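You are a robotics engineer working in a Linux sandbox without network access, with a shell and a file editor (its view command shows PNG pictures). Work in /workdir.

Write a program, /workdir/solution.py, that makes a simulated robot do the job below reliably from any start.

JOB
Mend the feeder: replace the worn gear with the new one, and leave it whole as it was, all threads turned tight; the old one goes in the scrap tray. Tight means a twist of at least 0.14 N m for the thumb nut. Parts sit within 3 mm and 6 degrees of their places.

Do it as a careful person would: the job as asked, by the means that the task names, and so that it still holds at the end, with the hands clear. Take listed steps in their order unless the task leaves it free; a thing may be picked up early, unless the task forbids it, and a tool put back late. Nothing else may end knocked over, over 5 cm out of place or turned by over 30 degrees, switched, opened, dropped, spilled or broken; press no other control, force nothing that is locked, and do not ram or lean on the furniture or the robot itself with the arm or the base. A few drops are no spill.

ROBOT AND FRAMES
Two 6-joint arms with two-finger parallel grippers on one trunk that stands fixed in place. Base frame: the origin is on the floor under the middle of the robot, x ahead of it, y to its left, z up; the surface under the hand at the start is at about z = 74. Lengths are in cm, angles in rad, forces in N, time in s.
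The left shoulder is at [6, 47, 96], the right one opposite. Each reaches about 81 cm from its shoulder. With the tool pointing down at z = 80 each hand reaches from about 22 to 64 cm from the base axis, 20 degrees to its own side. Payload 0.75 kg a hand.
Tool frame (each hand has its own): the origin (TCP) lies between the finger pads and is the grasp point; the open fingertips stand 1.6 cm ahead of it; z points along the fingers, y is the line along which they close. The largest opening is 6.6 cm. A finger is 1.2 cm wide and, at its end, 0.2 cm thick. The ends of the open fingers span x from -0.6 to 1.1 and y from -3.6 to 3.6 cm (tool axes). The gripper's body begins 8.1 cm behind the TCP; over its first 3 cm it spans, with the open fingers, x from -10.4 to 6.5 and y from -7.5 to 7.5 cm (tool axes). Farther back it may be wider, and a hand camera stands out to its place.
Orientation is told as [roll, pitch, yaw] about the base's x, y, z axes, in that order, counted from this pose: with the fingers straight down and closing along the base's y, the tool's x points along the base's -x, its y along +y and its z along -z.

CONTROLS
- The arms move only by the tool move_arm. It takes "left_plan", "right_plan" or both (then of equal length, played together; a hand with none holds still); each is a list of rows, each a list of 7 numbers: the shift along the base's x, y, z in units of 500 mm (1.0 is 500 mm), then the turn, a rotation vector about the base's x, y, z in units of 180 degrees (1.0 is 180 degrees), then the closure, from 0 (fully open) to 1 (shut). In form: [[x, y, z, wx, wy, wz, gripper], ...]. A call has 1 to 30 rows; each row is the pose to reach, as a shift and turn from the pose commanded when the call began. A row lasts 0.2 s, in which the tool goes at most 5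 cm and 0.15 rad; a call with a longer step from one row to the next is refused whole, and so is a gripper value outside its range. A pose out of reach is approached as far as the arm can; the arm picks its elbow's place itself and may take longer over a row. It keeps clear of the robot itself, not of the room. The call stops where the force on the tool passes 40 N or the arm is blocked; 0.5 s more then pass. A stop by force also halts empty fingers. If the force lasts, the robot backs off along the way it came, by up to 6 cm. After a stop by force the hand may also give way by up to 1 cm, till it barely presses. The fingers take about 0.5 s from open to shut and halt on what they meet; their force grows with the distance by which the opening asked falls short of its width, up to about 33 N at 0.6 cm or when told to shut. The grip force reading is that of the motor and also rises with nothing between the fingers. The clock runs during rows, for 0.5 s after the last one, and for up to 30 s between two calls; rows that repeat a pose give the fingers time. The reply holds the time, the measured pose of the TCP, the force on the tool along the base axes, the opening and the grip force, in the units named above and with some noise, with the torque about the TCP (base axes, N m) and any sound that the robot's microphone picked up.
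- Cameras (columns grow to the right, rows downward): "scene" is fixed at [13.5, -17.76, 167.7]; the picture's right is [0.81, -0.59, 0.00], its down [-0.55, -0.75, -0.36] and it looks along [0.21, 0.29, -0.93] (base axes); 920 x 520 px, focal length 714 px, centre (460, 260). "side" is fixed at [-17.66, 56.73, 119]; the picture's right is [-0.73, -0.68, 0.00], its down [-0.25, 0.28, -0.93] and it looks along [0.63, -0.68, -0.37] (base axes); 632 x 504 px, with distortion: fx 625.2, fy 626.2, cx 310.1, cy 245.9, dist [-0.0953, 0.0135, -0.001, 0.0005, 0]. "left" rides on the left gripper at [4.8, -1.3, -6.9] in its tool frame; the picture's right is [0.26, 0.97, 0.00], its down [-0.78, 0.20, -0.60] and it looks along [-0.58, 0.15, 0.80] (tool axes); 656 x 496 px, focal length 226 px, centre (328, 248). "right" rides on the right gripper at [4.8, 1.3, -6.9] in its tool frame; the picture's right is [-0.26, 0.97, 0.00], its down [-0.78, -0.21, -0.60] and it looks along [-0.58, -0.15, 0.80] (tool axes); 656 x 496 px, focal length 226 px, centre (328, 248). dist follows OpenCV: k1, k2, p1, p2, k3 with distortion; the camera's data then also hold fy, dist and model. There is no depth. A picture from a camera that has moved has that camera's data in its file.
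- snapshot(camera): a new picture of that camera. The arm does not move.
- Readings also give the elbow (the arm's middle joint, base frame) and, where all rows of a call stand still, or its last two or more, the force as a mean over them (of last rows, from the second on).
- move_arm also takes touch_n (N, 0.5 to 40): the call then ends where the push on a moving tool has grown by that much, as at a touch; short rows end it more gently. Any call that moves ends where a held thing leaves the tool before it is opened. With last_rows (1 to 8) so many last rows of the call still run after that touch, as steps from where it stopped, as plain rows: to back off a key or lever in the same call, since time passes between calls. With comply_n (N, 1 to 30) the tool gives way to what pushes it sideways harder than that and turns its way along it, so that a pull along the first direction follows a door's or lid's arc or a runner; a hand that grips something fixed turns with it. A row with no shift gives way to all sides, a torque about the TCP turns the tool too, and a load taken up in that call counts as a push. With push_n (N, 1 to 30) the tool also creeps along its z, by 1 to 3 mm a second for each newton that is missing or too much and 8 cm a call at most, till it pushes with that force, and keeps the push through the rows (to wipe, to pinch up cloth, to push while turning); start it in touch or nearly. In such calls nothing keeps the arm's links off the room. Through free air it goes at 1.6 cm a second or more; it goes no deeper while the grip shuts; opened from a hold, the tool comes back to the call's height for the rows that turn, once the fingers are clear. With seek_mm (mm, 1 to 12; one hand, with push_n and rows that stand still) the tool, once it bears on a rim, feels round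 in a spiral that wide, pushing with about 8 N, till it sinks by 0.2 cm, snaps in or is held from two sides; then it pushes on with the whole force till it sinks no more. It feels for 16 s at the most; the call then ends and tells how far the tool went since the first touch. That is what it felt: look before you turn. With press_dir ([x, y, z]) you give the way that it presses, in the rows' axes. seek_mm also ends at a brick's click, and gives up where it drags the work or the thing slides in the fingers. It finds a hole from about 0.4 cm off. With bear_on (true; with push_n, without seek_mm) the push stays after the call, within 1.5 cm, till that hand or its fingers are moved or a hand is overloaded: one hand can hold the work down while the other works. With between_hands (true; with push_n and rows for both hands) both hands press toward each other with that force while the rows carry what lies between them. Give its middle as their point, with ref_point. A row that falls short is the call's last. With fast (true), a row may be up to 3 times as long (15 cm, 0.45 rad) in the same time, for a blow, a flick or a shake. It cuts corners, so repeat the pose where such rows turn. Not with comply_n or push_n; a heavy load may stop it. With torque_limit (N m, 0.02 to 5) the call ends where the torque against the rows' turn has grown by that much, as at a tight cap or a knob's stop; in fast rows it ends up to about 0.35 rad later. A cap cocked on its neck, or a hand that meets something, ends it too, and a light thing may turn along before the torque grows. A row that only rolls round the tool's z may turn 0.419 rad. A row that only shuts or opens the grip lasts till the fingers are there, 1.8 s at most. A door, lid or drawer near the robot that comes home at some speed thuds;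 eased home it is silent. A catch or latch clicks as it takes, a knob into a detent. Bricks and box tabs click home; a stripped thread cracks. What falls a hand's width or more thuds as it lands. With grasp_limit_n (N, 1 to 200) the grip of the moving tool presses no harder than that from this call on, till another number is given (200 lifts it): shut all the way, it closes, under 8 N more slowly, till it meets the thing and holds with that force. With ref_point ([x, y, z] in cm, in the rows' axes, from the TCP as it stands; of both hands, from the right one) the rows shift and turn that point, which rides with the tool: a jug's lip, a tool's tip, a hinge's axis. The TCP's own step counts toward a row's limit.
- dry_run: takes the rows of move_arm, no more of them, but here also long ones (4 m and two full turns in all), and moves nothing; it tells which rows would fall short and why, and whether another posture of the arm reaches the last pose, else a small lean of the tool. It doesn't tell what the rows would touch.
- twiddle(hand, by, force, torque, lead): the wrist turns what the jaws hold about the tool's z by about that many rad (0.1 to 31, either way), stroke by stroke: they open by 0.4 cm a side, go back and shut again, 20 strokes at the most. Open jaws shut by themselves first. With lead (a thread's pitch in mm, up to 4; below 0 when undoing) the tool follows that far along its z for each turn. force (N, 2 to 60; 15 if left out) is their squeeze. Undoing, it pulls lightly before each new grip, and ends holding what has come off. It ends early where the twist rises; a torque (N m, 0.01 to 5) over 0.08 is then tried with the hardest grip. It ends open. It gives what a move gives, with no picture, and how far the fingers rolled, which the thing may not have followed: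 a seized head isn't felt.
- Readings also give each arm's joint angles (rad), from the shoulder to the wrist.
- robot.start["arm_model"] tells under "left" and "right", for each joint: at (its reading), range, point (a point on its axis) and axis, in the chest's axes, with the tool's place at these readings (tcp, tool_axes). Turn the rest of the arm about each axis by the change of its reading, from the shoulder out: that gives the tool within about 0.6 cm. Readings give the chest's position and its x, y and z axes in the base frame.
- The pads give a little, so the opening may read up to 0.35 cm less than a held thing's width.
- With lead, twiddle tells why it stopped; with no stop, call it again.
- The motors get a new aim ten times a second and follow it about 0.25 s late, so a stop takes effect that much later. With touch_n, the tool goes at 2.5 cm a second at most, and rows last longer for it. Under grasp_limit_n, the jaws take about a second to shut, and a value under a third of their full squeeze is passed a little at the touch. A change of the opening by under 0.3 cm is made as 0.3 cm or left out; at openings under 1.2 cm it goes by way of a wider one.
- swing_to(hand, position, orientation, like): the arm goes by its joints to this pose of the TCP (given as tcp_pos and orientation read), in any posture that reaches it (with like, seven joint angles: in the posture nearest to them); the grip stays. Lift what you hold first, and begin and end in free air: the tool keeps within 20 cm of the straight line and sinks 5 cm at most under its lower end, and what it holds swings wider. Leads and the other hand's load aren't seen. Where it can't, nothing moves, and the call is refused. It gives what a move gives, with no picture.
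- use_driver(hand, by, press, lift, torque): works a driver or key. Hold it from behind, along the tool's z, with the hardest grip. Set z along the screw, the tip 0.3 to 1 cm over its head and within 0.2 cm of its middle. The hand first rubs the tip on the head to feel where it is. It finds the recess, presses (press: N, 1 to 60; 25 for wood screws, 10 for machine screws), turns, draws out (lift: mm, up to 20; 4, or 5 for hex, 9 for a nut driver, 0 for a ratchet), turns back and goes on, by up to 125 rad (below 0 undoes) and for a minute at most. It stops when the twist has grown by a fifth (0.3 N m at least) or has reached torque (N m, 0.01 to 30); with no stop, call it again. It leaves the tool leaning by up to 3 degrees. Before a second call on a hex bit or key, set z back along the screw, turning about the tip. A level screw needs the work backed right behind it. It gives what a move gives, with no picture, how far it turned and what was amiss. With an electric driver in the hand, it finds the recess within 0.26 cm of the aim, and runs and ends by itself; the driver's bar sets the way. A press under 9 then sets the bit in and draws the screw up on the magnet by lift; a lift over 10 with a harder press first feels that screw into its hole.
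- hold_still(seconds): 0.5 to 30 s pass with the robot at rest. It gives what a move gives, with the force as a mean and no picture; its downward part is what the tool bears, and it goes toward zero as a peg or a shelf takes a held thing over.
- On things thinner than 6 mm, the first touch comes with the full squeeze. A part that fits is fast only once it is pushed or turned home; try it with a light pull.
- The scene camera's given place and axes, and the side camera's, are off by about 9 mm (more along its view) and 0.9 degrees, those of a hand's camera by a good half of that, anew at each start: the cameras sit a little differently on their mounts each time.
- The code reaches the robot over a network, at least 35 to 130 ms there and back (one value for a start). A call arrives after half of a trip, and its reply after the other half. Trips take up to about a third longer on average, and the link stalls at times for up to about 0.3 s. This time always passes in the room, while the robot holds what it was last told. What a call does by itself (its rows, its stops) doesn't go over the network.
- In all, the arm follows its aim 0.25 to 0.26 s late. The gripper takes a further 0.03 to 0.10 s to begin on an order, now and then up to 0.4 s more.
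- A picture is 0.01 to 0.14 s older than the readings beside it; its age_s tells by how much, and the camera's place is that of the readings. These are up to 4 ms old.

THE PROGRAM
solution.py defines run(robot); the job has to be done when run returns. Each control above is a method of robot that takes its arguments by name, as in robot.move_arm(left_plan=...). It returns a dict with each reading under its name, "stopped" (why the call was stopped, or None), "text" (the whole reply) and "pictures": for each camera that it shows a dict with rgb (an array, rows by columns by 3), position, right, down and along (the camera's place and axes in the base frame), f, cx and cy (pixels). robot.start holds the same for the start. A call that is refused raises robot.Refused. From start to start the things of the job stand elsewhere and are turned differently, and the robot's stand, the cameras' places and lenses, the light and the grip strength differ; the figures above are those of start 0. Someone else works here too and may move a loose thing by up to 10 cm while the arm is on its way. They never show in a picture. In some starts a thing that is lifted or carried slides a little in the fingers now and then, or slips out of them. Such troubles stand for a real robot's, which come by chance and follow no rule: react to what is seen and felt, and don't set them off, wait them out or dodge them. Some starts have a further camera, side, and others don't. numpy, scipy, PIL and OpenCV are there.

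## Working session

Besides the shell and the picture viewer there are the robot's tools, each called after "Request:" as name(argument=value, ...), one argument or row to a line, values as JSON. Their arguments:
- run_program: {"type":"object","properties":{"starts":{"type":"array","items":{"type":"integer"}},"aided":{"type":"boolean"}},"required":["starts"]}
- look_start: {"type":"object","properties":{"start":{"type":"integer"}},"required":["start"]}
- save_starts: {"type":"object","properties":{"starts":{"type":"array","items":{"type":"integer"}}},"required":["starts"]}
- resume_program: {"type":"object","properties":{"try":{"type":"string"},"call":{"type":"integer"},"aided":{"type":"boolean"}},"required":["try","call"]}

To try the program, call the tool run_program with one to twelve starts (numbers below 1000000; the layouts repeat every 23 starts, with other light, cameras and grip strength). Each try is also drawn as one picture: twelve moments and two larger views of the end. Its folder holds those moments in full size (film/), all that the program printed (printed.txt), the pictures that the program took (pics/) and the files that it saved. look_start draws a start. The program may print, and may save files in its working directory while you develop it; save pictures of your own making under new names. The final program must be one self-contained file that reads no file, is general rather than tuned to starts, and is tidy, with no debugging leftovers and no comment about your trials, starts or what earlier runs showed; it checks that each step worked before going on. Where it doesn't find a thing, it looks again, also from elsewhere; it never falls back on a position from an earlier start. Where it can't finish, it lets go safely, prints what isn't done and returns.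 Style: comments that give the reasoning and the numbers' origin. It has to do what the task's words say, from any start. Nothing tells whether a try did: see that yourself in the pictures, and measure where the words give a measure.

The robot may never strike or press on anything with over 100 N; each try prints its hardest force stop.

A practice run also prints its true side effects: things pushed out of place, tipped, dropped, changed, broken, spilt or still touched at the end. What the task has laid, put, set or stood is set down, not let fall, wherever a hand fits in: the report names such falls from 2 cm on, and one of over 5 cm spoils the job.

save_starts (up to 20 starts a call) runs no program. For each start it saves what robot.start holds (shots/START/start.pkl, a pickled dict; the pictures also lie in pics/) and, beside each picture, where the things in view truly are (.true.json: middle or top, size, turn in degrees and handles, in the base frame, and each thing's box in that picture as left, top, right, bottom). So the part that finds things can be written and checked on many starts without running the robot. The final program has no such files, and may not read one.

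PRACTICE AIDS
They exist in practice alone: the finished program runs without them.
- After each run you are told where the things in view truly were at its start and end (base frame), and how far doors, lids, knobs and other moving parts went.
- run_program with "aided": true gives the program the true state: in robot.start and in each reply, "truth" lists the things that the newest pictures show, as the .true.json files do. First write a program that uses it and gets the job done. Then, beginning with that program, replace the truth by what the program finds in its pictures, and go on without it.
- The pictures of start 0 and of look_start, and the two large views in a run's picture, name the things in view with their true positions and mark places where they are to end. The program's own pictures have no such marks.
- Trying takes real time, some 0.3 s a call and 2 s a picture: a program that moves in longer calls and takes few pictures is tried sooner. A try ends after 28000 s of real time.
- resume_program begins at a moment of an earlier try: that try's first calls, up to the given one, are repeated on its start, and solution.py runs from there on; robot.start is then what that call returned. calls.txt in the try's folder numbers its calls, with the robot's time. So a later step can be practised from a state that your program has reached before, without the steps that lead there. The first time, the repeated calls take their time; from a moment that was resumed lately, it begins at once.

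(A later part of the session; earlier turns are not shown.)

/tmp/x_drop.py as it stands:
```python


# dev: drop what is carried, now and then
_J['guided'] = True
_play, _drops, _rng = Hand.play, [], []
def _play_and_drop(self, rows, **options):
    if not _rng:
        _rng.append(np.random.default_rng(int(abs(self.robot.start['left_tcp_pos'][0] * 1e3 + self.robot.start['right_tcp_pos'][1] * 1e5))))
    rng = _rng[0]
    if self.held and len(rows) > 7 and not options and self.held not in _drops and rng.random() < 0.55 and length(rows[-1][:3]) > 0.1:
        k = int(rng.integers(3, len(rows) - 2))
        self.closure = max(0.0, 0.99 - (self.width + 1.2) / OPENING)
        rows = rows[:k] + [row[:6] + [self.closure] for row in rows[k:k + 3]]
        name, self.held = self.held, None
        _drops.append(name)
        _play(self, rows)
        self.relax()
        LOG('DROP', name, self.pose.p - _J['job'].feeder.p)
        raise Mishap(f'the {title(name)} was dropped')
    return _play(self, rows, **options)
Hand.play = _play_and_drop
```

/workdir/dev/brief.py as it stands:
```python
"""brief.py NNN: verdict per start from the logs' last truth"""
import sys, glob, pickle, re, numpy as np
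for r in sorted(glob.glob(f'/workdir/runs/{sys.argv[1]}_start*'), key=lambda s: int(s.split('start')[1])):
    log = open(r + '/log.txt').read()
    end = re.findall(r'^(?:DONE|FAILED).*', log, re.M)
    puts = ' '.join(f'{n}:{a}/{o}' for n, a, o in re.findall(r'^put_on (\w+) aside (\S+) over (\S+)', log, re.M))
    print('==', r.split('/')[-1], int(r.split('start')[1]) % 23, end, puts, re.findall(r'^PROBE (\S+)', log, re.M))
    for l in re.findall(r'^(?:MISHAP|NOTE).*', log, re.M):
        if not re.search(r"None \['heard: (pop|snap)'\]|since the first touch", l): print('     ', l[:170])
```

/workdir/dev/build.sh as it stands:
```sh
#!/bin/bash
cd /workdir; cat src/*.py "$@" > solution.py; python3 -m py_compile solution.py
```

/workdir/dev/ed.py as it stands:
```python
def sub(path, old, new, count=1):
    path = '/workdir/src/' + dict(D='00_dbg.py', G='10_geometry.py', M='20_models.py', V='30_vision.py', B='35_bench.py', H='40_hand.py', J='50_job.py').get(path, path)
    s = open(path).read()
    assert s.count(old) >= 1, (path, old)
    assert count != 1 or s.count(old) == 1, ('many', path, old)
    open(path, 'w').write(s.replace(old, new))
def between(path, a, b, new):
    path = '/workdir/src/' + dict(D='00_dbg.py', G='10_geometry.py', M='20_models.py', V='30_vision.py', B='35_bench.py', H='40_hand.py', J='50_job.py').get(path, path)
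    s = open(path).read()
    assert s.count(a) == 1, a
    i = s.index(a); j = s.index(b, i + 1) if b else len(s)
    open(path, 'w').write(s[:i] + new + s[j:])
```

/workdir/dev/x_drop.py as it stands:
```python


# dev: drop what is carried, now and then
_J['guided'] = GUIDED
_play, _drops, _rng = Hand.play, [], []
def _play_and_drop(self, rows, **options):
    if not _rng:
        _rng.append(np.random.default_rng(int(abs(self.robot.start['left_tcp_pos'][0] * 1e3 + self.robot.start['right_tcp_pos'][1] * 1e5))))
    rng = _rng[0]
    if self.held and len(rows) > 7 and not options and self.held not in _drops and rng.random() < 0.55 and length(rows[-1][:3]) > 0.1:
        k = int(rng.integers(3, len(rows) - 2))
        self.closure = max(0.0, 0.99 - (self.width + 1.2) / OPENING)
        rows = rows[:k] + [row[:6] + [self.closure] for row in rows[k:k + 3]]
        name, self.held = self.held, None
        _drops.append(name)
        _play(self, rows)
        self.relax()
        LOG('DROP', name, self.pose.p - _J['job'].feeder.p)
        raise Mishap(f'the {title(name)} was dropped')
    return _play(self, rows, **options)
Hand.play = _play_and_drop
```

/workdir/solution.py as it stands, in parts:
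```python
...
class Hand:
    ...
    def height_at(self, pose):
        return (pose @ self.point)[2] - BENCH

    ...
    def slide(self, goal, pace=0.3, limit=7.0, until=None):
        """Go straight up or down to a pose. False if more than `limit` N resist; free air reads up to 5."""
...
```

Request:
run_program(
  starts=[1055,1056,1057,1058,1059,1060,1061,1062,1063,1064,1065,1066],
  aided=true,
)

```text
start 1055: the program ran to its end; ended at 739 s after 697 calls; force stops 0; side effects: none; picture: runs/028_start1055/film.png
truly, at the start (base frame, cm): new gear middle [35.3, 14.2, 75.4], turned -120.0 degrees; feeder cover middle [46.0, 10.0, 81.6], turned -90.0 degrees; thumb nut middle [46.0, 6.7, 82.7], turned -90.0 degrees; feed wheel middle [46.0, 10.0, 83.2], turned -90.0 degrees; worn gear middle [46.0, 10.0, 80.0], turned -90.0 degrees; scrap tray top [51.8, -1.9, 74.4], turned -93.0 degrees; spares dish middle [35.3, 14.2, 74.6], turned -120.0 degrees; scrap tray middle [51.8, -1.9, 75.1], turned -93.0 degrees; blue fuse middle [42.5, 40.2, 75.8], turned -90.0 degrees; terminal block middle [48.0, 40.2, 75.8], turned -90.0 degrees
truly, at the end (base frame, cm): new gear middle [46.0, 10.0, 80.0], turned -119.0 degrees; feeder cover middle [46.0, 9.9, 81.6], turned -90.0 degrees; thumb nut middle [46.0, 6.7, 82.7], turned 170.0 degrees; feed wheel middle [46.0, 10.0, 83.2], turned -89.0 degrees; worn gear middle [50.9, -2.6, 75.4], turned -105.0 degrees; scrap tray top [52.0, -1.7, 74.4], turned -93.0 degrees; red fuse middle [42.5, 45.8, 75.8], turned -90.0 degrees; blue fuse middle [42.5, 40.2, 75.8], turned -90.0 degrees; terminal block middle [48.0, 45.8, 75.8], turned -90.0 degrees; terminal block middle [48.0, 40.2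, 75.8], turned -90.0 degrees; fan bridge middle [32.0, 64.0, 74.7], turned -87.0 degrees; module stand middle [48.0, 43.0, 74.7], turned -90.0 degrees; memory card middle [53.5, 43.0, 76.2], turned -90.0 degrees; printer controller middle [48.5, 64.0, 76.5], turned -90.0 degrees; spares dish middle [35.3, 14.2, 74.6], turned -120.0 degrees

start 1056: the program ran to its end; ended at 757 s after 696 calls; force stops 0; side effects: none; picture: runs/028_start1056/film.png
truly, at the start (base frame, cm): new gear middle [45.1, 16.6, 75.4], turned -121.0 degrees; feeder cover middle [46.0, 5.0, 81.6], turned -90.0 degrees; thumb nut middle [46.0, 1.7, 82.7], turned -90.0 degrees; feed wheel middle [46.0, 5.0, 83.2], turned -90.0 degrees; worn gear middle [46.0, 5.0, 80.0], turned -90.0 degrees; scrap tray top [32.7, -4.5, 74.4], turned -102.0 degrees; scrap tray middle [32.7, -4.5, 75.1], turned -102.0 degrees; blue fuse middle [42.5, 35.2, 75.8], turned -90.0 degrees; spares dish middle [45.1, 16.6, 74.6], turned -121.0 degrees; terminal block middle [48.0, 35.2, 75.8], turned -90.0 degrees; red fuse middle [42.5, 40.8, 75.8], turned -90.0 degrees; terminal block middle [48.0, 40.8, 75.8], turned -90.0 degrees; module stand middle [48.0, 38.0, 74.7], turned -90.0 degrees; memory card middle [53.5, 38.0, 76.2], turned -90.0 degrees; feeder leaflet middle [67.9, -0.1, 87.3], turned -95.0 degrees
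truly, at the end (base frame, cm): new gear middle [46.0, 5.0, 80.0], turned -120.0 degrees; feeder cover middle [46.0, 5.0, 81.6], turned -90.0 degrees; thumb nut middle [46.0, 1.7, 82.7], turned -144.0 degrees; feed wheel middle [46.0, 5.0, 83.2], turned -89.0 degrees; worn gear middle [32.9, -4.7, 75.4], turned -88.0 degrees; scrap tray top [32.8, -4.6, 74.4], turned -102.0 degrees; red fuse middle [42.5, 40.8, 75.8], turned -90.0 degrees; fan bridge middle [32.0, 59.0, 74.7], turned -87.0 degrees; blue fuse middle [42.5, 35.2, 75.8], turned -90.0 degrees; terminal block middle [48.0, 40.8, 75.8], turned -90.0 degrees; terminal block middle [48.0, 35.2, 75.8], turned -90.0 degrees; module stand middle [48.0, 38.0, 74.7], turned -90.0 degrees; memory card middle [53.5, 38.0, 76.2], turned -90.0 degrees; printer controller middle [48.5, 59.0, 76.5], turned -90.0 degrees; stepper driver middle [43.5, 76.6, 75.7], turned -86.0 degrees; spares dish middle [45.1, 16.5, 74.6], turned -121.0 degrees
Trying again: the fingers came down on something at the thumb nut.

start 1057: the program ran to its end; ended at 739 s after 671 calls; force stops 0; side effects: none; picture: runs/028_start1057/film.png
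truly, at the start (base frame, cm): new gear middle [33.4, 16.1, 75.4], turned -73.0 degrees; feeder cover middle [46.0, 10.0, 81.6], turned -90.0 degrees; thumb nut middle [46.0, 6.7, 82.7], turned -90.0 degrees; feed wheel middle [46.0, 10.0, 83.2], turned -90.0 degrees; worn gear middle [46.0, 10.0, 80.0], turned -90.0 degrees; scrap tray top [50.2, -1.9, 74.4], turned 55.0 degrees; scrap tray middle [50.2, -1.9, 75.1], turned 55.0 degrees; spares dish middle [33.4, 16.1, 74.6], turned -73.0 degrees; blue fuse middle [42.5, 40.2, 75.8], turned -90.0 degrees; terminal block middle [48.0, 40.2, 75.8], turned -90.0 degrees; red fuse middle [42.5, 45.8, 75.8], turned -90.0 degrees; feeder leaflet middle [71.4, 14.5, 87.3], turned -89.0 degrees; module stand middle [48.0, 43.0, 74.7], turned -90.0 degrees
truly, at the end (base frame, cm): new gear middle [46.0, 10.0, 80.0], turned -74.0 degrees; feeder cover middle [46.1, 10.0, 81.6], turned -90.0 degrees; thumb nut middle [46.0, 6.7, 82.7], turned -25.0 degrees; feed wheel middle [46.0, 10.0, 83.2], turned -90.0 degrees; worn gear middle [49.2, -2.8, 75.4], turned -97.0 degrees; scrap tray top [50.3, -1.9, 74.4], turned 55.0 degrees; red fuse middle [42.5, 45.8, 75.8], turned -90.0 degrees; blue fuse middle [42.5, 40.2, 75.8], turned -90.0 degrees; terminal block middle [48.0, 45.8, 75.8], turned -90.0 degrees; terminal block middle [48.0, 40.2, 75.8], turned -90.0 degrees; fan bridge middle [32.0, 64.0, 74.7], turned -87.0 degrees; module stand middle [48.0, 43.0, 74.7], turned -90.0 degrees; memory card middle [53.5, 43.0, 76.2], turned -90.0 degrees; printer controller middle [48.5, 64.0, 76.5], turned -90.0 degrees; spares dish middle [33.4, 16.1, 74.6], turned -73.0 degrees
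Trying again: the thumb nut slipped out of the fingers.
Trying again: the cover is not where it was.

start 1058: the program ran to its end; ended at 740 s after 712 calls; force stops 0; side effects: none; picture: runs/028_start1058/film.png
truly, at the start (base frame, cm): new gear middle [28.9, 13.4, 75.4], turned -53.0 degrees; feeder cover middle [41.0, 5.0, 81.6], turned -90.0 degrees; thumb nut middle [41.0, 1.7, 82.7], turned -90.0 degrees; feed wheel middle [41.0, 5.0, 83.2], turned -90.0 degrees; worn gear middle [41.0, 5.0, 80.0], turned -90.0 degrees; scrap tray top [41.4, -10.9, 74.4], turned -109.0 degrees; scrap tray middle [41.4, -10.9, 75.1], turned -109.0 degrees; feeder leaflet middle [62.1, 1.6, 87.3], turned -91.0 degrees; spares dish middle [28.9, 13.4, 74.6], turned -53.0 degrees; blue fuse middle [37.5, 35.2, 75.8], turned -90.0 degrees; terminal block middle [43.0, 35.2, 75.8], turned -90.0 degrees; red fuse middle [37.5, 40.8, 75.8], turned -90.0 degrees; terminal block middle [43.0, 40.8, 75.8], turned -90.0 degrees; module stand middle [43.0, 38.0, 74.7], turned -90.0 degrees; memory card middle [48.5, 38.0, 76.2], turned -90.0 degrees
truly, at the end (base frame, cm): new gear middle [41.0, 5.0, 80.0], turned -54.0 degrees; feeder cover middle [41.1, 5.0, 81.6], turned -90.0 degrees; thumb nut middle [41.0, 1.7, 82.7], turned -149.0 degrees; feed wheel middle [41.0, 5.0, 83.2], turned -95.0 degrees; worn gear middle [41.8, -10.6, 75.4], turned -89.0 degrees; scrap tray top [41.5, -10.8, 74.4], turned -109.0 degrees; red fuse middle [37.5, 40.8, 75.8], turned -90.0 degrees; blue fuse middle [37.5, 35.2, 75.8], turned -90.0 degrees; fan bridge middle [27.0, 59.0, 74.7], turned -87.0 degrees; terminal block middle [43.0, 40.8, 75.8], turned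 -90.0 degrees; terminal block middle [43.0, 35.2, 75.8], turned -90.0 degrees; module stand middle [43.0, 38.0, 74.7], turned -90.0 degrees; memory card middle [48.5, 38.0, 76.2], turned -90.0 degrees; printer controller middle [43.5, 59.0, 76.5], turned -90.0 degrees; spares dish middle [28.9, 13.4, 74.6], turned -53.0 degrees; scrap tray middle [41.5, -10.8, 75.1], turned -109.0 degrees
Trying again: the thumb nut is not where it was.

start 1059: the program ran to its end; ended at 723 s after 661 calls; force stops 0; side effects: none; picture: runs/028_start1059/film.png
truly, at the start (base frame, cm): new gear middle [54.4, 24.4, 75.4], turned -99.0 degrees; feeder cover middle [51.0, 10.0, 81.6], turned -90.0 degrees; thumb nut middle [51.0, 6.7, 82.7], turned -90.0 degrees; feed wheel middle [51.0, 10.0, 83.2], turned -90.0 degrees; worn gear middle [51.0, 10.0, 80.0], turned -90.0 degrees; scrap tray top [39.7, 18.2, 74.4], turned 70.0 degrees; scrap tray middle [39.7, 18.2, 75.1], turned 70.0 degrees; blue fuse middle [47.5, 40.2, 75.8], turned -90.0 degrees; spares dish middle [54.4, 24.4, 74.6], turned -99.0 degrees; red fuse middle [47.5, 45.8, 75.8], turned -90.0 degrees; terminal block middle [53.0, 40.2, 75.8], turned -90.0 degrees; module stand middle [53.0, 43.0, 74.7], turned -90.0 degrees; terminal block middle [53.0, 45.8, 75.8], turned -90.0 degrees; feeder leaflet middle [72.9, 7.3, 87.3], turned -87.0 degrees; memory card middle [58.5, 43.0, 76.2], turned -90.0 degrees
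truly, at the end (base frame, cm): new gear middle [51.0, 10.0, 80.0], turned -99.0 degrees; feeder cover middle [51.0, 10.0, 81.6], turned -89.0 degrees; thumb nut middle [51.0, 6.7, 82.7], turned -175.0 degrees; feed wheel middle [51.0, 10.0, 83.2], turned -89.0 degrees; worn gear middle [39.5, 18.1, 75.4], turned -89.0 degrees; scrap tray top [39.7, 18.2, 74.4], turned 70.0 degrees; red fuse middle [47.5, 45.8, 75.8], turned -90.0 degrees; blue fuse middle [47.5, 40.2, 75.8], turned -90.0 degrees; fan bridge middle [37.0, 64.0, 74.7], turned -87.0 degrees; terminal block middle [53.0, 45.8, 75.8], turned -90.0 degrees; terminal block middle [53.0, 40.2, 75.8], turned -90.0 degrees; module stand middle [53.0, 43.0, 74.7], turned -90.0 degrees; scrap tray middle [39.7, 18.2, 75.1], turned 70.0 degrees; memory card middle [58.5, 43.0, 76.2], turned -90.0 degrees; printer controller middle [53.5, 64.0, 76.5], turned -90.0 degrees; spares dish middle [54.5, 24.4, 74.6], turned -99.0 degrees
Trying again: the fingers came down on something at the thumb nut.

start 1060: the program ran to its end; ended at 647 s after 609 calls; force stops 0; side effects: none; picture: runs/028_start1060/film.png
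truly, at the start (base frame, cm): new gear middle [33.4, 24.8, 75.4], turned -58.0 degrees; feeder cover middle [41.0, 15.0, 81.6], turned -90.0 degrees; thumb nut middle [41.0, 11.7, 82.7], turned -90.0 degrees; feed wheel middle [41.0, 15.0, 83.2], turned -90.0 degrees; worn gear middle [41.0, 15.0, 80.0], turned -90.0 degrees; scrap tray top [34.8, 4.7, 74.4], turned -79.0 degrees; terminal block middle [43.0, 45.2, 75.8], turned -90.0 degrees; blue fuse middle [37.5, 45.2, 75.8], turned -90.0 degrees; memory card middle [48.5, 48.0, 76.2], turned -90.0 degrees; terminal block middle [43.0, 50.8, 75.8], turned -90.0 degrees; red fuse middle [37.5, 50.8, 75.8], turned -90.0 degrees; module stand middle [43.0, 48.0, 74.7], turned -90.0 degrees; scrap tray middle [34.8, 4.7, 75.1], turned -79.0 degrees; spares dish middle [33.4, 24.8, 74.6], turned -58.0 degrees; feeder leaflet middle [65.9, 22.3, 87.3], turned -90.0 degrees; printer controller middle [43.5, 69.0, 76.5], turned -90.0 degrees
truly, at the end (base frame, cm): new gear middle [41.0, 15.0, 80.0], turned -58.0 degrees; feeder cover middle [41.0, 15.0, 81.6], turned -90.0 degrees; thumb nut middle [41.0, 11.7, 82.7], turned 166.0 degrees; feed wheel middle [41.0, 15.0, 83.2], turned -90.0 degrees; worn gear middle [34.6, 4.7, 75.4], turned -90.0 degrees; scrap tray top [34.8, 4.7, 74.4], turned -79.0 degrees; blue fuse middle [37.5, 45.2, 75.8], turned -90.0 degrees; red fuse middle [37.5, 50.8, 75.8], turned -90.0 degrees; terminal block middle [43.0, 45.2, 75.8], turned -90.0 degrees; terminal block middle [43.0, 50.8, 75.8], turned -90.0 degrees; module stand middle [43.0, 48.0, 74.7], turned -90.0 degrees; memory card middle [48.5, 48.0, 76.2], turned -90.0 degrees; spares dish middle [33.4, 24.8, 74.6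], turned -58.0 degrees; fan bridge middle [27.0, 69.0, 74.7], turned -87.0 degrees; printer controller middle [43.5, 69.0, 76.5], turned -90.0 degrees

start 1061: the program ran to its end; ended at 697 s after 624 calls; force stops 0; side effects: none; picture: runs/028_start1061/film.png
truly, at the start (base frame, cm): new gear middle [37.9, 21.8, 75.4], turned -74.0 degrees; feeder cover middle [46.0, 15.0, 81.6], turned -90.0 degrees; thumb nut middle [46.0, 11.7, 82.7], turned -90.0 degrees; feed wheel middle [46.0, 15.0, 83.2], turned -90.0 degrees; worn gear middle [46.0, 15.0, 80.0], turned -90.0 degrees; scrap tray top [48.8, 2.4, 74.4], turned 43.0 degrees; scrap tray middle [48.8, 2.4, 75.1], turned 43.0 degrees; blue fuse middle [42.5, 45.2, 75.8], turned -90.0 degrees; terminal block middle [48.0, 45.2, 75.8], turned -90.0 degrees; red fuse middle [42.5, 50.8, 75.8], turned -90.0 degrees; terminal block middle [48.0, 50.8, 75.8], turned -90.0 degrees; memory card middle [53.5, 48.0, 76.2], turned -90.0 degrees; module stand middle [48.0, 48.0, 74.7], turned -90.0 degrees; spares dish middle [37.9, 21.8, 74.6], turned -74.0 degrees; feeder leaflet middle [69.9, 16.1, 87.3], turned -93.0 degrees; printer controller middle [48.5, 69.0, 76.5], turned -90.0 degrees
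truly, at the end (base frame, cm): new gear middle [46.0, 15.0, 80.0], turned -74.0 degrees; feeder cover middle [46.0, 15.0, 81.6], turned -90.0 degrees; thumb nut middle [46.0, 11.7, 82.7], turned -175.0 degrees; feed wheel middle [46.0, 15.0, 83.2], turned -90.0 degrees; worn gear middle [47.9, 3.3, 75.4], turned -28.0 degrees; scrap tray top [48.7, 2.4, 74.4], turned 43.0 degrees; blue fuse middle [42.5, 45.2, 75.8], turned -90.0 degrees; red fuse middle [42.5, 50.8, 75.8], turned -90.0 degrees; terminal block middle [48.0, 45.2, 75.8], turned -90.0 degrees; terminal block middle [48.0, 50.8, 75.8], turned -90.0 degrees; module stand middle [48.0, 48.0, 74.7], turned -90.0 degrees; memory card middle [53.5, 48.0, 76.2], turned -90.0 degrees; spares dish middle [37.9, 21.8, 74.6], turned -74.0 degrees; printer controller middle [48.5, 69.0, 76.5], turned -90.0 degrees

start 1062: the program ran to its end; ended at 740 s after 667 calls; force stops 0; side effects: none; picture: runs/028_start1062/film.png
truly, at the start (base frame, cm): new gear middle [27.4, 14.5, 75.4], turned -111.0 degrees; feeder cover middle [41.0, 0.0, 81.6], turned -90.0 degrees; thumb nut middle [41.0, -3.3, 82.7], turned -90.0 degrees; feed wheel middle [41.0, 0.0, 83.2], turned -90.0 degrees; worn gear middle [41.0, 0.0, 80.0], turned -90.0 degrees; scrap tray top [40.6, -13.6, 74.4], turned -106.0 degrees; scrap tray middle [40.6, -13.6, 75.1], turned -106.0 degrees; spares dish middle [27.4, 14.5, 74.6], turned -111.0 degrees; blue fuse middle [37.5, 30.2, 75.8], turned -90.0 degrees; terminal block middle [43.0, 30.2, 75.8], turned -90.0 degrees; feeder leaflet middle [61.7, -0.4, 87.3], turned -90.0 degrees; red fuse middle [37.5, 35.8, 75.8], turned -90.0 degrees; module stand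 middle [43.0, 33.0, 74.7], turned -90.0 degrees; terminal block middle [43.0, 35.8, 75.8], turned -90.0 degrees; memory card middle [48.5, 33.0, 76.2], turned -90.0 degrees
truly, at the end (base frame, cm): new gear middle [41.0, 0.0, 80.0], turned -123.0 degrees; feeder cover middle [41.0, 0.0, 81.6], turned -90.0 degrees; thumb nut middle [41.0, -3.3, 82.7], turned 153.0 degrees; feed wheel middle [41.0, 0.0, 83.2], turned -92.0 degrees; worn gear middle [40.6, -13.6, 75.4], turned -97.0 degrees; scrap tray top [40.6, -13.6, 74.4], turned -106.0 degrees; red fuse middle [37.5, 35.8, 75.8], turned -90.0 degrees; fan bridge middle [27.0, 54.0, 74.7], turned -87.0 degrees; terminal block middle [43.0, 35.8, 75.8], turned -90.0 degrees; blue fuse middle [37.5, 30.2, 75.8], turned -90.0 degrees; printer controller middle [43.5, 54.0, 76.5], turned -90.0 degrees; terminal block middle [43.0, 30.2, 75.8], turned -90.0 degrees; module stand middle [43.0, 33.0, 74.7], turned -90.0 degrees; memory card middle [48.5, 33.0, 76.2], turned -90.0 degrees; stepper driver middle [38.5, 71.6, 75.7], turned -86.0 degrees; stepper driver middle [43.9, 71.6, 75.7], turned -98.0 degrees

start 1063: the program ran to its end; ended at 699 s after 645 calls; force stops 0; side effects: none; picture: runs/028_start1063/film.png
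truly, at the start (base frame, cm): new gear middle [28.0, 16.0, 75.4], turned -65.0 degrees; feeder cover middle [41.0, 5.0, 81.6], turned -90.0 degrees; thumb nut middle [41.0, 1.7, 82.7], turned -90.0 degrees; feed wheel middle [41.0, 5.0, 83.2], turned -90.0 degrees; worn gear middle [41.0, 5.0, 80.0], turned -90.0 degrees; scrap tray top [31.5, 1.2, 74.4], turned -85.0 degrees; scrap tray middle [31.5, 1.2, 75.1], turned -85.0 degrees; spares dish middle [28.0, 16.0, 74.6], turned -65.0 degrees; feeder leaflet middle [64.0, 6.4, 87.3], turned -100.0 degrees; blue fuse middle [37.5, 35.2, 75.8], turned -90.0 degrees; terminal block middle [43.0, 35.2, 75.8], turned -90.0 degrees; red fuse middle [37.5, 40.8, 75.8], turned -90.0 degrees; module stand middle [43.0, 38.0, 74.7], turned -90.0 degrees; terminal block middle [43.0, 40.8, 75.8], turned -90.0 degrees; memory card middle [48.5, 38.0, 76.2], turned -90.0 degrees
truly, at the end (base frame, cm): new gear middle [41.0, 5.0, 80.0], turned -66.0 degrees; feeder cover middle [41.1, 5.0, 81.6], turned -90.0 degrees; thumb nut middle [41.0, 1.7, 82.7], turned 168.0 degrees; feed wheel middle [41.0, 5.0, 83.2], turned -89.0 degrees; worn gear middle [31.6, 1.1, 75.4], turned -90.0 degrees; scrap tray top [31.5, 1.2, 74.4], turned -85.0 degrees; red fuse middle [37.5, 40.8, 75.8], turned -90.0 degrees; blue fuse middle [37.5, 35.2, 75.8], turned -90.0 degrees; terminal block middle [43.0, 40.8, 75.8], turned -90.0 degrees; fan bridge middle [27.0, 59.0, 74.7], turned -87.0 degrees; terminal block middle [43.0, 35.2, 75.8], turned -90.0 degrees; module stand middle [43.0, 38.0, 74.7], turned -90.0 degrees; memory card middle [48.5, 38.0, 76.2], turned -90.0 degrees; printer controller middle [43.5, 59.0, 76.5], turned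 -90.0 degrees; spares dish middle [28.0, 16.0, 74.6], turned -65.0 degrees; stepper driver middle [38.5, 76.6, 75.7], turned -86.0 degrees

start 1064: the program ran to its end; ended at 770 s after 735 calls; force stops 0; side effects: none; picture: runs/028_start1064/film.png
truly, at the start (base frame, cm): new gear middle [31.1, 19.7, 75.4], turned -78.0 degrees; feeder cover middle [46.0, 10.0, 81.6], turned -90.0 degrees; thumb nut middle [46.0, 6.7, 82.7], turned -90.0 degrees; feed wheel middle [46.0, 10.0, 83.2], turned -90.0 degrees; worn gear middle [46.0, 10.0, 80.0], turned -90.0 degrees; scrap tray top [44.4, -4.7, 74.4], turned -63.0 degrees; spares dish middle [31.1, 19.7, 74.6], turned -78.0 degrees; scrap tray middle [44.4, -4.7, 75.1], turned -63.0 degrees; blue fuse middle [42.5, 40.2, 75.8], turned -90.0 degrees; terminal block middle [48.0, 40.2, 75.8], turned -90.0 degrees; red fuse middle [42.5, 45.8, 75.8], turned -90.0 degrees; module stand middle [48.0, 43.0, 74.7], turned -90.0 degrees; terminal block middle [48.0, 45.8, 75.8], turned -90.0 degrees; memory card middle [53.5, 43.0, 76.2], turned -90.0 degrees
truly, at the end (base frame, cm): new gear middle [46.0, 10.0, 80.0], turned -78.0 degrees; feeder cover middle [46.0, 10.0, 81.6], turned -90.0 degrees; thumb nut middle [46.0, 6.7, 82.7], turned 164.0 degrees; feed wheel middle [46.0, 10.0, 83.2], turned -91.0 degrees; worn gear middle [44.4, -4.7, 75.4], turned -90.0 degrees; scrap tray top [44.5, -4.5, 74.4], turned -63.0 degrees; red fuse middle [42.5, 45.8, 75.8], turned -90.0 degrees; blue fuse middle [42.5, 40.2, 75.8], turned -90.0 degrees; terminal block middle [48.0, 45.8, 75.8], turned -90.0 degrees; terminal block middle [48.0, 40.2, 75.8], turned -90.0 degrees; fan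 bridge middle [32.0, 64.0, 74.7], turned -87.0 degrees; module stand middle [48.0, 43.0, 74.7], turned -90.0 degrees; memory card middle [53.5, 43.0, 76.2], turned -90.0 degrees; spares dish middle [31.1, 19.7, 74.6], turned -78.0 degrees; printer controller middle [48.5, 64.0, 76.5], turned -90.0 degrees
Trying again: the scrap tray is not where it was.

start 1065: the program ran to its end; ended at 736 s after 684 calls; force stops 0; side effects: none; picture: runs/028_start1065/film.png
truly, at the start (base frame, cm): new gear middle [36.7, 10.0, 75.4], turned -57.0 degrees; feeder cover middle [46.0, -5.0, 81.6], turned -90.0 degrees; thumb nut middle [46.0, -8.3, 82.7], turned -90.0 degrees; feed wheel middle [46.0, -5.0, 83.2], turned -90.0 degrees; worn gear middle [46.0, -5.0, 80.0], turned -90.0 degrees; scrap tray top [41.6, -19.6, 74.4], turned 142.0 degrees; spares dish middle [36.7, 10.0, 74.6], turned -57.0 degrees; scrap tray middle [41.6, -19.6, 75.1], turned 142.0 degrees; blue fuse middle [42.5, 25.2, 75.8], turned -90.0 degrees; terminal block middle [48.0, 25.2, 75.8], turned -90.0 degrees; red fuse middle [42.5, 30.8, 75.8], turned -90.0 degrees; module stand middle [48.0, 28.0, 74.7], turned -90.0 degrees; terminal block middle [48.0, 30.8, 75.8], turned -90.0 degrees; memory card middle [53.5, 28.0, 76.2], turned -90.0 degrees; feeder leaflet middle [66.2, -10.9, 87.3], turned -92.0 degrees
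truly, at the end (base frame, cm): new gear middle [46.0, -5.0, 80.0], turned -58.0 degrees; feeder cover middle [46.0, -5.0, 81.6], turned -90.0 degrees; thumb nut middle [46.0, -8.3, 82.7], turned 92.0 degrees; feed wheel middle [46.0, -5.0, 83.2], turned -90.0 degrees; worn gear middle [41.5, -19.5, 75.4], turned -92.0 degrees; scrap tray top [41.6, -19.6, 74.4], turned 142.0 degrees; fan bridge middle [32.0, 49.0, 74.7], turned -87.0 degrees; red fuse middle [42.5, 30.8, 75.8], turned -90.0 degrees; blue fuse middle [42.5, 25.2, 75.8], turned -90.0 degrees; terminal block middle [48.0, 30.8, 75.8], turned -90.0 degrees; printer controller middle [48.5, 49.0, 76.5], turned -90.0 degrees; module stand middle [48.0, 28.0, 74.7], turned -90.0 degrees; terminal block middle [48.0, 25.2, 75.8], turned -90.0 degrees; stepper driver middle [43.5, 66.6, 75.7], turned -86.0 degrees; memory card middle [53.5, 28.0, 76.2], turned -90.0 degrees; stepper driver middle [48.9, 66.6, 75.7], turned -98.0 degrees

start 1066: the program ran to its end; ended at 727 s after 702 calls; force stops 0; side effects: none; picture: runs/028_start1066/film.png
truly, at the start (base frame, cm): new gear middle [30.3, 11.9, 75.4], turned -108.0 degrees; feeder cover middle [41.0, 0.0, 81.6], turned -90.0 degrees; thumb nut middle [41.0, -3.3, 82.7], turned -90.0 degrees; feed wheel middle [41.0, 0.0, 83.2], turned -90.0 degrees; worn gear middle [41.0, 0.0, 80.0], turned -90.0 degrees; scrap tray top [35.7, -16.1, 74.4], turned -76.0 degrees; spares dish middle [30.3, 11.9, 74.6], turned -108.0 degrees; blue fuse middle [37.5, 30.2, 75.8], turned -90.0 degrees; terminal block middle [43.0, 30.2, 75.8], turned -90.0 degrees; scrap tray middle [35.7, -16.1, 75.1], turned -76.0 degrees; red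 fuse middle [37.5, 35.8, 75.8], turned -90.0 degrees; module stand middle [43.0, 33.0, 74.7], turned -90.0 degrees; memory card middle [48.5, 33.0, 76.2], turned -90.0 degrees; terminal block middle [43.0, 35.8, 75.8], turned -90.0 degrees; feeder leaflet middle [66.6, 1.1, 87.3], turned -89.0 degrees
truly, at the end (base frame, cm): new gear middle [41.0, 0.0, 80.0], turned -108.0 degrees; feeder cover middle [41.0, 0.0, 81.6], turned -90.0 degrees; thumb nut middle [41.0, -3.3, 82.7], turned 93.0 degrees; feed wheel middle [41.0, 0.0, 83.2], turned -89.0 degrees; worn gear middle [35.7, -16.0, 75.4], turned -94.0 degrees; scrap tray top [35.7, -16.0, 74.4], turned -76.0 degrees; fan bridge middle [27.0, 54.0, 74.7], turned -87.0 degrees; red fuse middle [37.5, 35.8, 75.8], turned -90.0 degrees; terminal block middle [43.0, 35.8, 75.8], turned -90.0 degrees; blue fuse middle [37.5, 30.2, 75.8], turned -90.0 degrees; printer controller middle [43.5, 54.0, 76.5], turned -90.0 degrees; terminal block middle [43.0, 30.2, 75.8], turned -90.0 degrees; module stand middle [43.0, 33.0, 74.7], turned -90.0 degrees; memory card middle [48.5, 33.0, 76.2], turned -90.0 degrees; stepper driver middle [38.5, 71.6, 75.7], turned -86.0 degrees; stepper driver middle [43.9, 71.6, 75.7], turned -98.0 degrees
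```

```bash
cd /workdir; cp -r src src_028; python3 dev/brief.py 028; cat dev/story.py; for s in 1056 1059; do grep -B22 -A3 'MISHAP the fingers' runs/028_start$s/log.txt | cut -c1-210; done
```

```text
== 028_start1055 20 ['DONE #697'] new:0.02/-0.00 cover:0.03/-0.00 nut:0.04/-0.04 wheel:0.02/0.73 wheel:0.07/0.07 ['0.26']
== 028_start1056 21 ['DONE #696'] new:0.08/0.13 cover:0.04/0.00 nut:0.22/-0.16 wheel:0.03/0.05 ['0.27']
      MISHAP the fingers came down on something at the thumb nut #471
== 028_start1057 22 ['DONE #671'] new:0.14/-0.27 cover:0.17/2.09 cover:0.08/0.00 nut:0.06/-0.06 wheel:0.06/-0.04 ['0.23']
      NOTE 139 left stopped in row 30 (left hand): the held thing left the tool; the commanded pose is now the measured one ['heard: thud', 'stopped in row 30 (left hand): the 
      MISHAP the thumb nut slipped out of the fingers #139
      MISHAP the cover is not where it was #350
== 028_start1058 0 ['DONE #712'] new:0.13/-0.07 cover:0.07/-0.03 nut:0.04/0.02 wheel:0.07/0.86 wheel:0.02/0.04 ['0.23']
      MISHAP the thumb nut is not where it was #425
== 028_start1059 1 ['DONE #661'] new:0.11/-0.10 cover:0.06/-0.07 nut:0.17/-0.13 wheel:0.05/0.02 ['0.21']
      MISHAP the fingers came down on something at the thumb nut #78
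== 028_start1060 2 ['DONE #609'] new:0.16/-0.17 cover:0.09/0.50 cover:0.08/-0.07 nut:0.04/-0.08 wheel:0.01/-0.01 ['0.27']
== 028_start1061 3 ['DONE #624'] new:0.05/-0.02 cover:0.07/0.12 nut:0.06/0.22 nut:0.05/-0.06 wheel:0.05/-0.02 ['0.19']
== 028_start1062 4 ['DONE #667'] new:0.17/4.37 new:0.05/-0.01 cover:0.05/0.05 nut:0.05/-0.08 wheel:0.04/0.03 ['0.26']
== 028_start1063 5 ['DONE #645'] new:0.04/-0.06 cover:0.10/-0.08 nut:0.08/-0.06 wheel:0.06/-0.08 ['0.29']
== 028_start1064 6 ['DONE #735'] new:0.02/0.10 cover:0.06/0.00 nut:0.04/-0.02 wheel:0.04/0.03 ['0.21']
      MISHAP the scrap tray is not where it was #281
== 028_start1065 7 ['DONE #684'] new:0.06/0.03 cover:0.06/0.08 nut:0.05/0.03 wheel:0.04/0.01 ['0.18']
== 028_start1066 8 ['DONE #702'] new:0.06/-0.03 cover:0.05/0.01 nut:0.06/-0.07 wheel:0.05/-0.00 ['0.24']
"""story.py run [from] [n]: the log around mishaps, compact"""
import sys,re
L=open(sys.argv[1]+'/log.txt').read().split('\n'); out=[]; pic=''
for i,l in enumerate(L):
    if l.startswith('PIC'): pic=l[4:8]; continue
    if l.startswith('      TRUE'):
        if L[i-1].startswith(('spot','sight','sits')):
            m=re.search(r'TRUE \w+ (\[.*?\]) est-true (\[.*?\]) yaw (\S+) tilt (\S+)',l); out[-1]+=f'  TRUE {m[1]} tilt {m[4]}'
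        continue
    if l.startswith('shut'): l='shut '+l.split()[1]+' w '+re.search(r' w (\S+)',l)[1]
    elif l.startswith('spot'): l=pic+' '+l.split(' moved')[0]
    elif l.startswith(('sight','sits')): l=pic+' '+l[:105]
    elif not l.startswith(('MOVE','MISHAP','DROP','lay','stance','put_on','FAILED','DONE','TURN')): continue
    out.append(l)
out=[re.sub(r'\s+',' ',re.sub(r'(\d\.\d\d)\d*',r'\1',l)) for l in out]
a=next((i for i,l in enumerate(out) if re.search(sys.argv[2],l)),0) if len(sys.argv)>2 else 0
print('\n'.join(out[a:a+(int(sys.argv[3]) if len(sys.argv)>3 else 999)]))
   step #445 p [ 0.18 -3.38 11.11] off [ 0.17 -0.08] lean [-2.6  3.1] B 2.8 F [-3  3] tw 0.05 w 3.25 q2 0.48 lead [  4 -15   1   5  -4  -4]
   step #446 p [-0.13 -3.12  9.33] off [-0.15  0.18] lean [-1.7  2.3] B -2.9 F [ 11 -12] tw 0.10 w 3.25 q2 0.52 lead [  4 -22 -24   5  12  -5]
fixed left 6 0.95 0.97 322 [ 0.01 -0.05 -0.03] [0.2  0.17 0.03]
PIC k039_nut_b
   step #450 p [-0.13 -3.24  9.52] off [-0.14  0.06] lean [-1.9  2.5] B 0.9 F [-3  3] tw -0.07 w 3.25 q2 0.52 lead [  2  -9 -17   1   3   3]
   step #451 p [-0.07 -3.32  9.43] off [-0.09 -0.02] lean [-2.   2.6] B 2.5 F [-3  5] tw -0.07 w 3.25 q2 0.52 lead [  2  -9 -10   0  -4  -1]
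   step #452 p [ 0.09 -3.44  9.21] off [ 0.08 -0.14] lean [-2.5  2.9] B 1.8 F [ 2 -2] tw -0.04 w 3.25 q2 0.53 lead [ 2 -9 -8  0  3 -4]
   step #453 p [-0.06 -3.29  8.82] off [-0.07  0.01] lean [-2.   2.3] B 1.7 F [0 1] tw 0.09 w 3.25 q2 0.52 lead [  1 -13  -4   0  -4  -7]
   step #454 p [ 0.03 -3.37  8.8 ] off [ 0.02 -0.07] lean [-2.2  2.5] B -3.1 F [ 7 -7] tw 0.07 w 3.25 q2 0.52 lead [  1 -34  -7  -2   4  -5]
   step #455 p [-0.03 -3.29  8.8 ] off [-0.04  0.01] lean [-2.   2.4] B -1.3 F [ 1 -2] tw 0.07 w 3.25 q2 0.52 lead [  1 -33 -12  -3   6  -5]
   step #456 p [-0.09 -3.19  8.82] off [-0.11  0.11] lean [-1.8  2.1] B -2.1 F [-4  4] tw 0.04 w 3.25 q2 0.52 lead [  2 -33 -17  -4   4  -5]
   step #457 p [ 0.09 -3.32  8.85] off [ 0.08 -0.02] lean [-2.4  2.4] B 0.8 F [ 5 -5] tw 0.12 w 3.25 q2 0.52 lead [  1 -13 -16   0   8  -3]
shut #458 p [ 0.05 -3.31  8.73] off [ 0.04 -0.01] lean [-2.2  2.4] B 1.3 F [ 2 -2] tw 0.07 w 2.08 q2 0.52 lead [  2 -15 -17  -1   9   1]
  screw #459 38.80 tw 0.08 over 0.00 w 2.1 B 4.5 z 8.71
  screw #460 37.80 tw 0.13 over 0.02 w 2.08 B 0.7 z 8.71
  screw #461 36.80 tw 0.10 over 0.00 w 2.08 B 2.0 z 8.71
  screw #462 35.80 tw 0.12 over 0.01 w 2.08 B 2.7 z 8.70
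  screw #463 34.80 tw 0.08 over -0.01 w 2.08 B 4.1 z 8.68
  screw #464 34.10 tw 0.15 over 0.04 w 2.06 B -0.7 z 8.68
   step #469 p [-0.   -3.21  8.48] off [-0.02  0.09] lean [-2.   2.1] B -4.3 F [ 10 -10] tw -0.10 w 3.25 q2 0.52 lead [  0 -31 -29   1  11   3]
   step #470 p [-0.05 -3.16  8.63] off [-0.06  0.14] lean [-1.9  2. ] B -2.7 F [0 1] tw -0.07 w 3.25 q2 0.52 lead [  0 -32 -34   3  11   0]
   step #471 p [ 0.15 -3.41  9.56] off [ 0.13 -0.11] lean [-2.3  2.7] B -1.9 F [ 7 -8] tw 0.00 w 3.25 q2 0.49 lead [  1 -33 -13   1   0  -2]
MISHAP the fingers came down on something at the thumb nut #471
MOVE get clear of nut #471
   step #472 p [-0.   -3.35  9.66] off [-0.15  0.06] lean [-1.9  2.6] B -3.4 F [0 2] tw -0.01 w 3.25 q2 0.49 lead [  1 -32 -27  -2   7  -2]
   step #473 p [ 0.26 -3.64 10.87] off [ 0.11 -0.23] lean [-2.7  3.4] B -1.7 F [ 7 -7] tw 0.03 w 3.25 q2 0.45 lead [  0 -31  -7  -3   0  -2]
spot wheel 1.55 tilt 0.00 [-11.65  -3.93  -0.21] moved [-0.02 -0.1  -0.21]
      TRUE wheel [-11.8  -4.1  -0. ] est-true [ 0.15  0.17 -0.21] yaw -90.00 tilt 0 est tilt 0.00
MOVE take off nut #47
fixed left 6 0.97 1.00 256 [ 0.12  0.14 -0.17] [ 0.34  0.25 -0.22]
PIC k008_nut_a
   step #52 p [-0.19 -3.28 10.46] off [-0.13  0.02] lean [-2.8  2.5] B 0.2 F [ 8 -6] tw 0.06 w 3.17 q2 0.49 lead [ -3 -21  -2   0  -2   3]
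   step #53 p [-0.29 -3.16  9.31] off [-0.23  0.14] lean [-2.5  2.2] B -1.5 F [ 9 -8] tw 0.08 w 3.17 q2 0.53 lead [ -2 -12 -31  -2  15   3]
fixed left 6 0.96 0.98 311 [ 0.09 -0.01 -0.04] [ 0.26  0.33 -0.2 ]
PIC k009_nut_b
   step #56 p [-0.17 -3.16  9.06] off [-0.11  0.14] lean [-2.5  2. ] B 1.8 F [-12  10] tw 0.03 w 3.17 q2 0.51 lead [ -1 -12 -14   1   0  -4]
   step #57 p [-0.05 -3.31  8.34] off [ 0.01 -0.01] lean [-2.6  2.1] B -1.3 F [ 7 -7] tw 0.05 w 3.17 q2 0.50 lead [ -2 -28   4   2  -4  -4]
shut #58 p [-0.04 -3.25  8.14] off [0.02 0.05] lean [-2.4  1.9] B 1.1 F [-6  5] tw 0.01 w 2.04 q2 0.49 lead [ -1 -36  12   1  -9  -2]
undone 5.7 #60 p [-0.01 -3.24  8.18] off  lean [-2.7  2.1] B 0.7 F [1 0] tw -0.11 w 2.04 q2 0.52 lead [ -1 -21 -16   1  11   5]
   step #61 p [-0.04 -3.24  8.2 ] off [-0.03 -0.  ] lean [-2.5  2. ] B -8.5 F [-11  10] tw 0.00 w 2.04 q2 0.50 lead [ -1 -40 -15   1  14   3]
   step #62 p [-0.05 -3.25  8.21] off [-0.04 -0.01] lean [-2.4  1.9] B -11.7 F [-10  10] tw 0.01 w 2.04 q2 0.49 lead [ -1 -46 -18   1  19   2]
   step #67 p [-0.1  -3.48  8.52] off [-0.04 -0.18] lean [-2.8  2. ] B -3.0 F [ 11 -12] tw 0.08 w 3.24 q2 0.48 lead [ -5 -31 -10  -1   6  -4]
   step #68 p [-0.09 -3.38  8.52] off [-0.03 -0.08] lean [-2.7  1.8] B 0.8 F [ 2 -3] tw 0.10 w 3.24 q2 0.48 lead [ -5 -15  -7  -2   3  -1]
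shut #69 p [-0.02 -3.25  8.4 ] off [0.04 0.05] lean [-2.7  1.6] B 0.9 F [-5  3] tw 0.10 w 2.06 q2 0.48 lead [ -3 -17  -6   0   2   0]
undone 11.4 #71 p [-0.02 -3.23  8.4 ] off  lean [-2.6  1.5] B 3.5 F [ 7 -6] tw -0.12 w 2.06 q2 0.47 lead [ -3 -21   1   0  -4   8]
   step #72 p [-0.03 -3.23  8.42] off [-0.01 -0.01] lean [-2.5  1.5] B -5.7 F [ 4 -2] tw -0.05 w 2.06 q2 0.46 lead [ -3 -38  -3  -1   3   1]
   step #73 p [-0.03 -3.24  8.43] off [-0.01 -0.02] lean [-2.5  1.5] B -10.5 F [-7  7] tw -0.02 w 2.06 q2 0.46 lead [ -3 -41 -11  -2  13   0]
   step #78 p [ 0.02 -3.3   9.28] off [0.08 0.  ] lean [-2.7  1.7] B -0.9 F [ 2 -2] tw 0.10 w 3.26 q2 0.43 lead [  0 -36  10   3 -14  -1]
MISHAP the fingers came down on something at the thumb nut #78
MOVE get clear of nut #78
   step #79 p [-0.   -3.3   9.05] off [-0.02 -0.01] lean [-2.8  2. ] B -4.2 F [ 14 -14] tw -0.03 w 3.26 q2 0.47 lead [  0 -35 -14   1   7  -1]
   step #80 p [-0.14 -3.17  9.08] off [-0.16  0.12] lean [-2.5  1.6] B -3.3 F [1 1] tw -0.01 w 3.26 q2 0.47 lead [  0 -33 -32   2  14  -2]
```

```bash
cd /workdir/dev; python3 - <<'E'
from ed import sub, between
sub('J',"""        hand.slide(tool)
        if hand.height > hand.height_at(tool) + 0.5:
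""","""        if not hand.slide(tool) and hand.height > hand.height_at(tool) + 0.5:
""")
E
sed -i "/guided/d" x_drop.py; cd ..; dev/build.sh dev/x_drop.py; grep -n 'guided' solution.py
```

```text
(no output)
```

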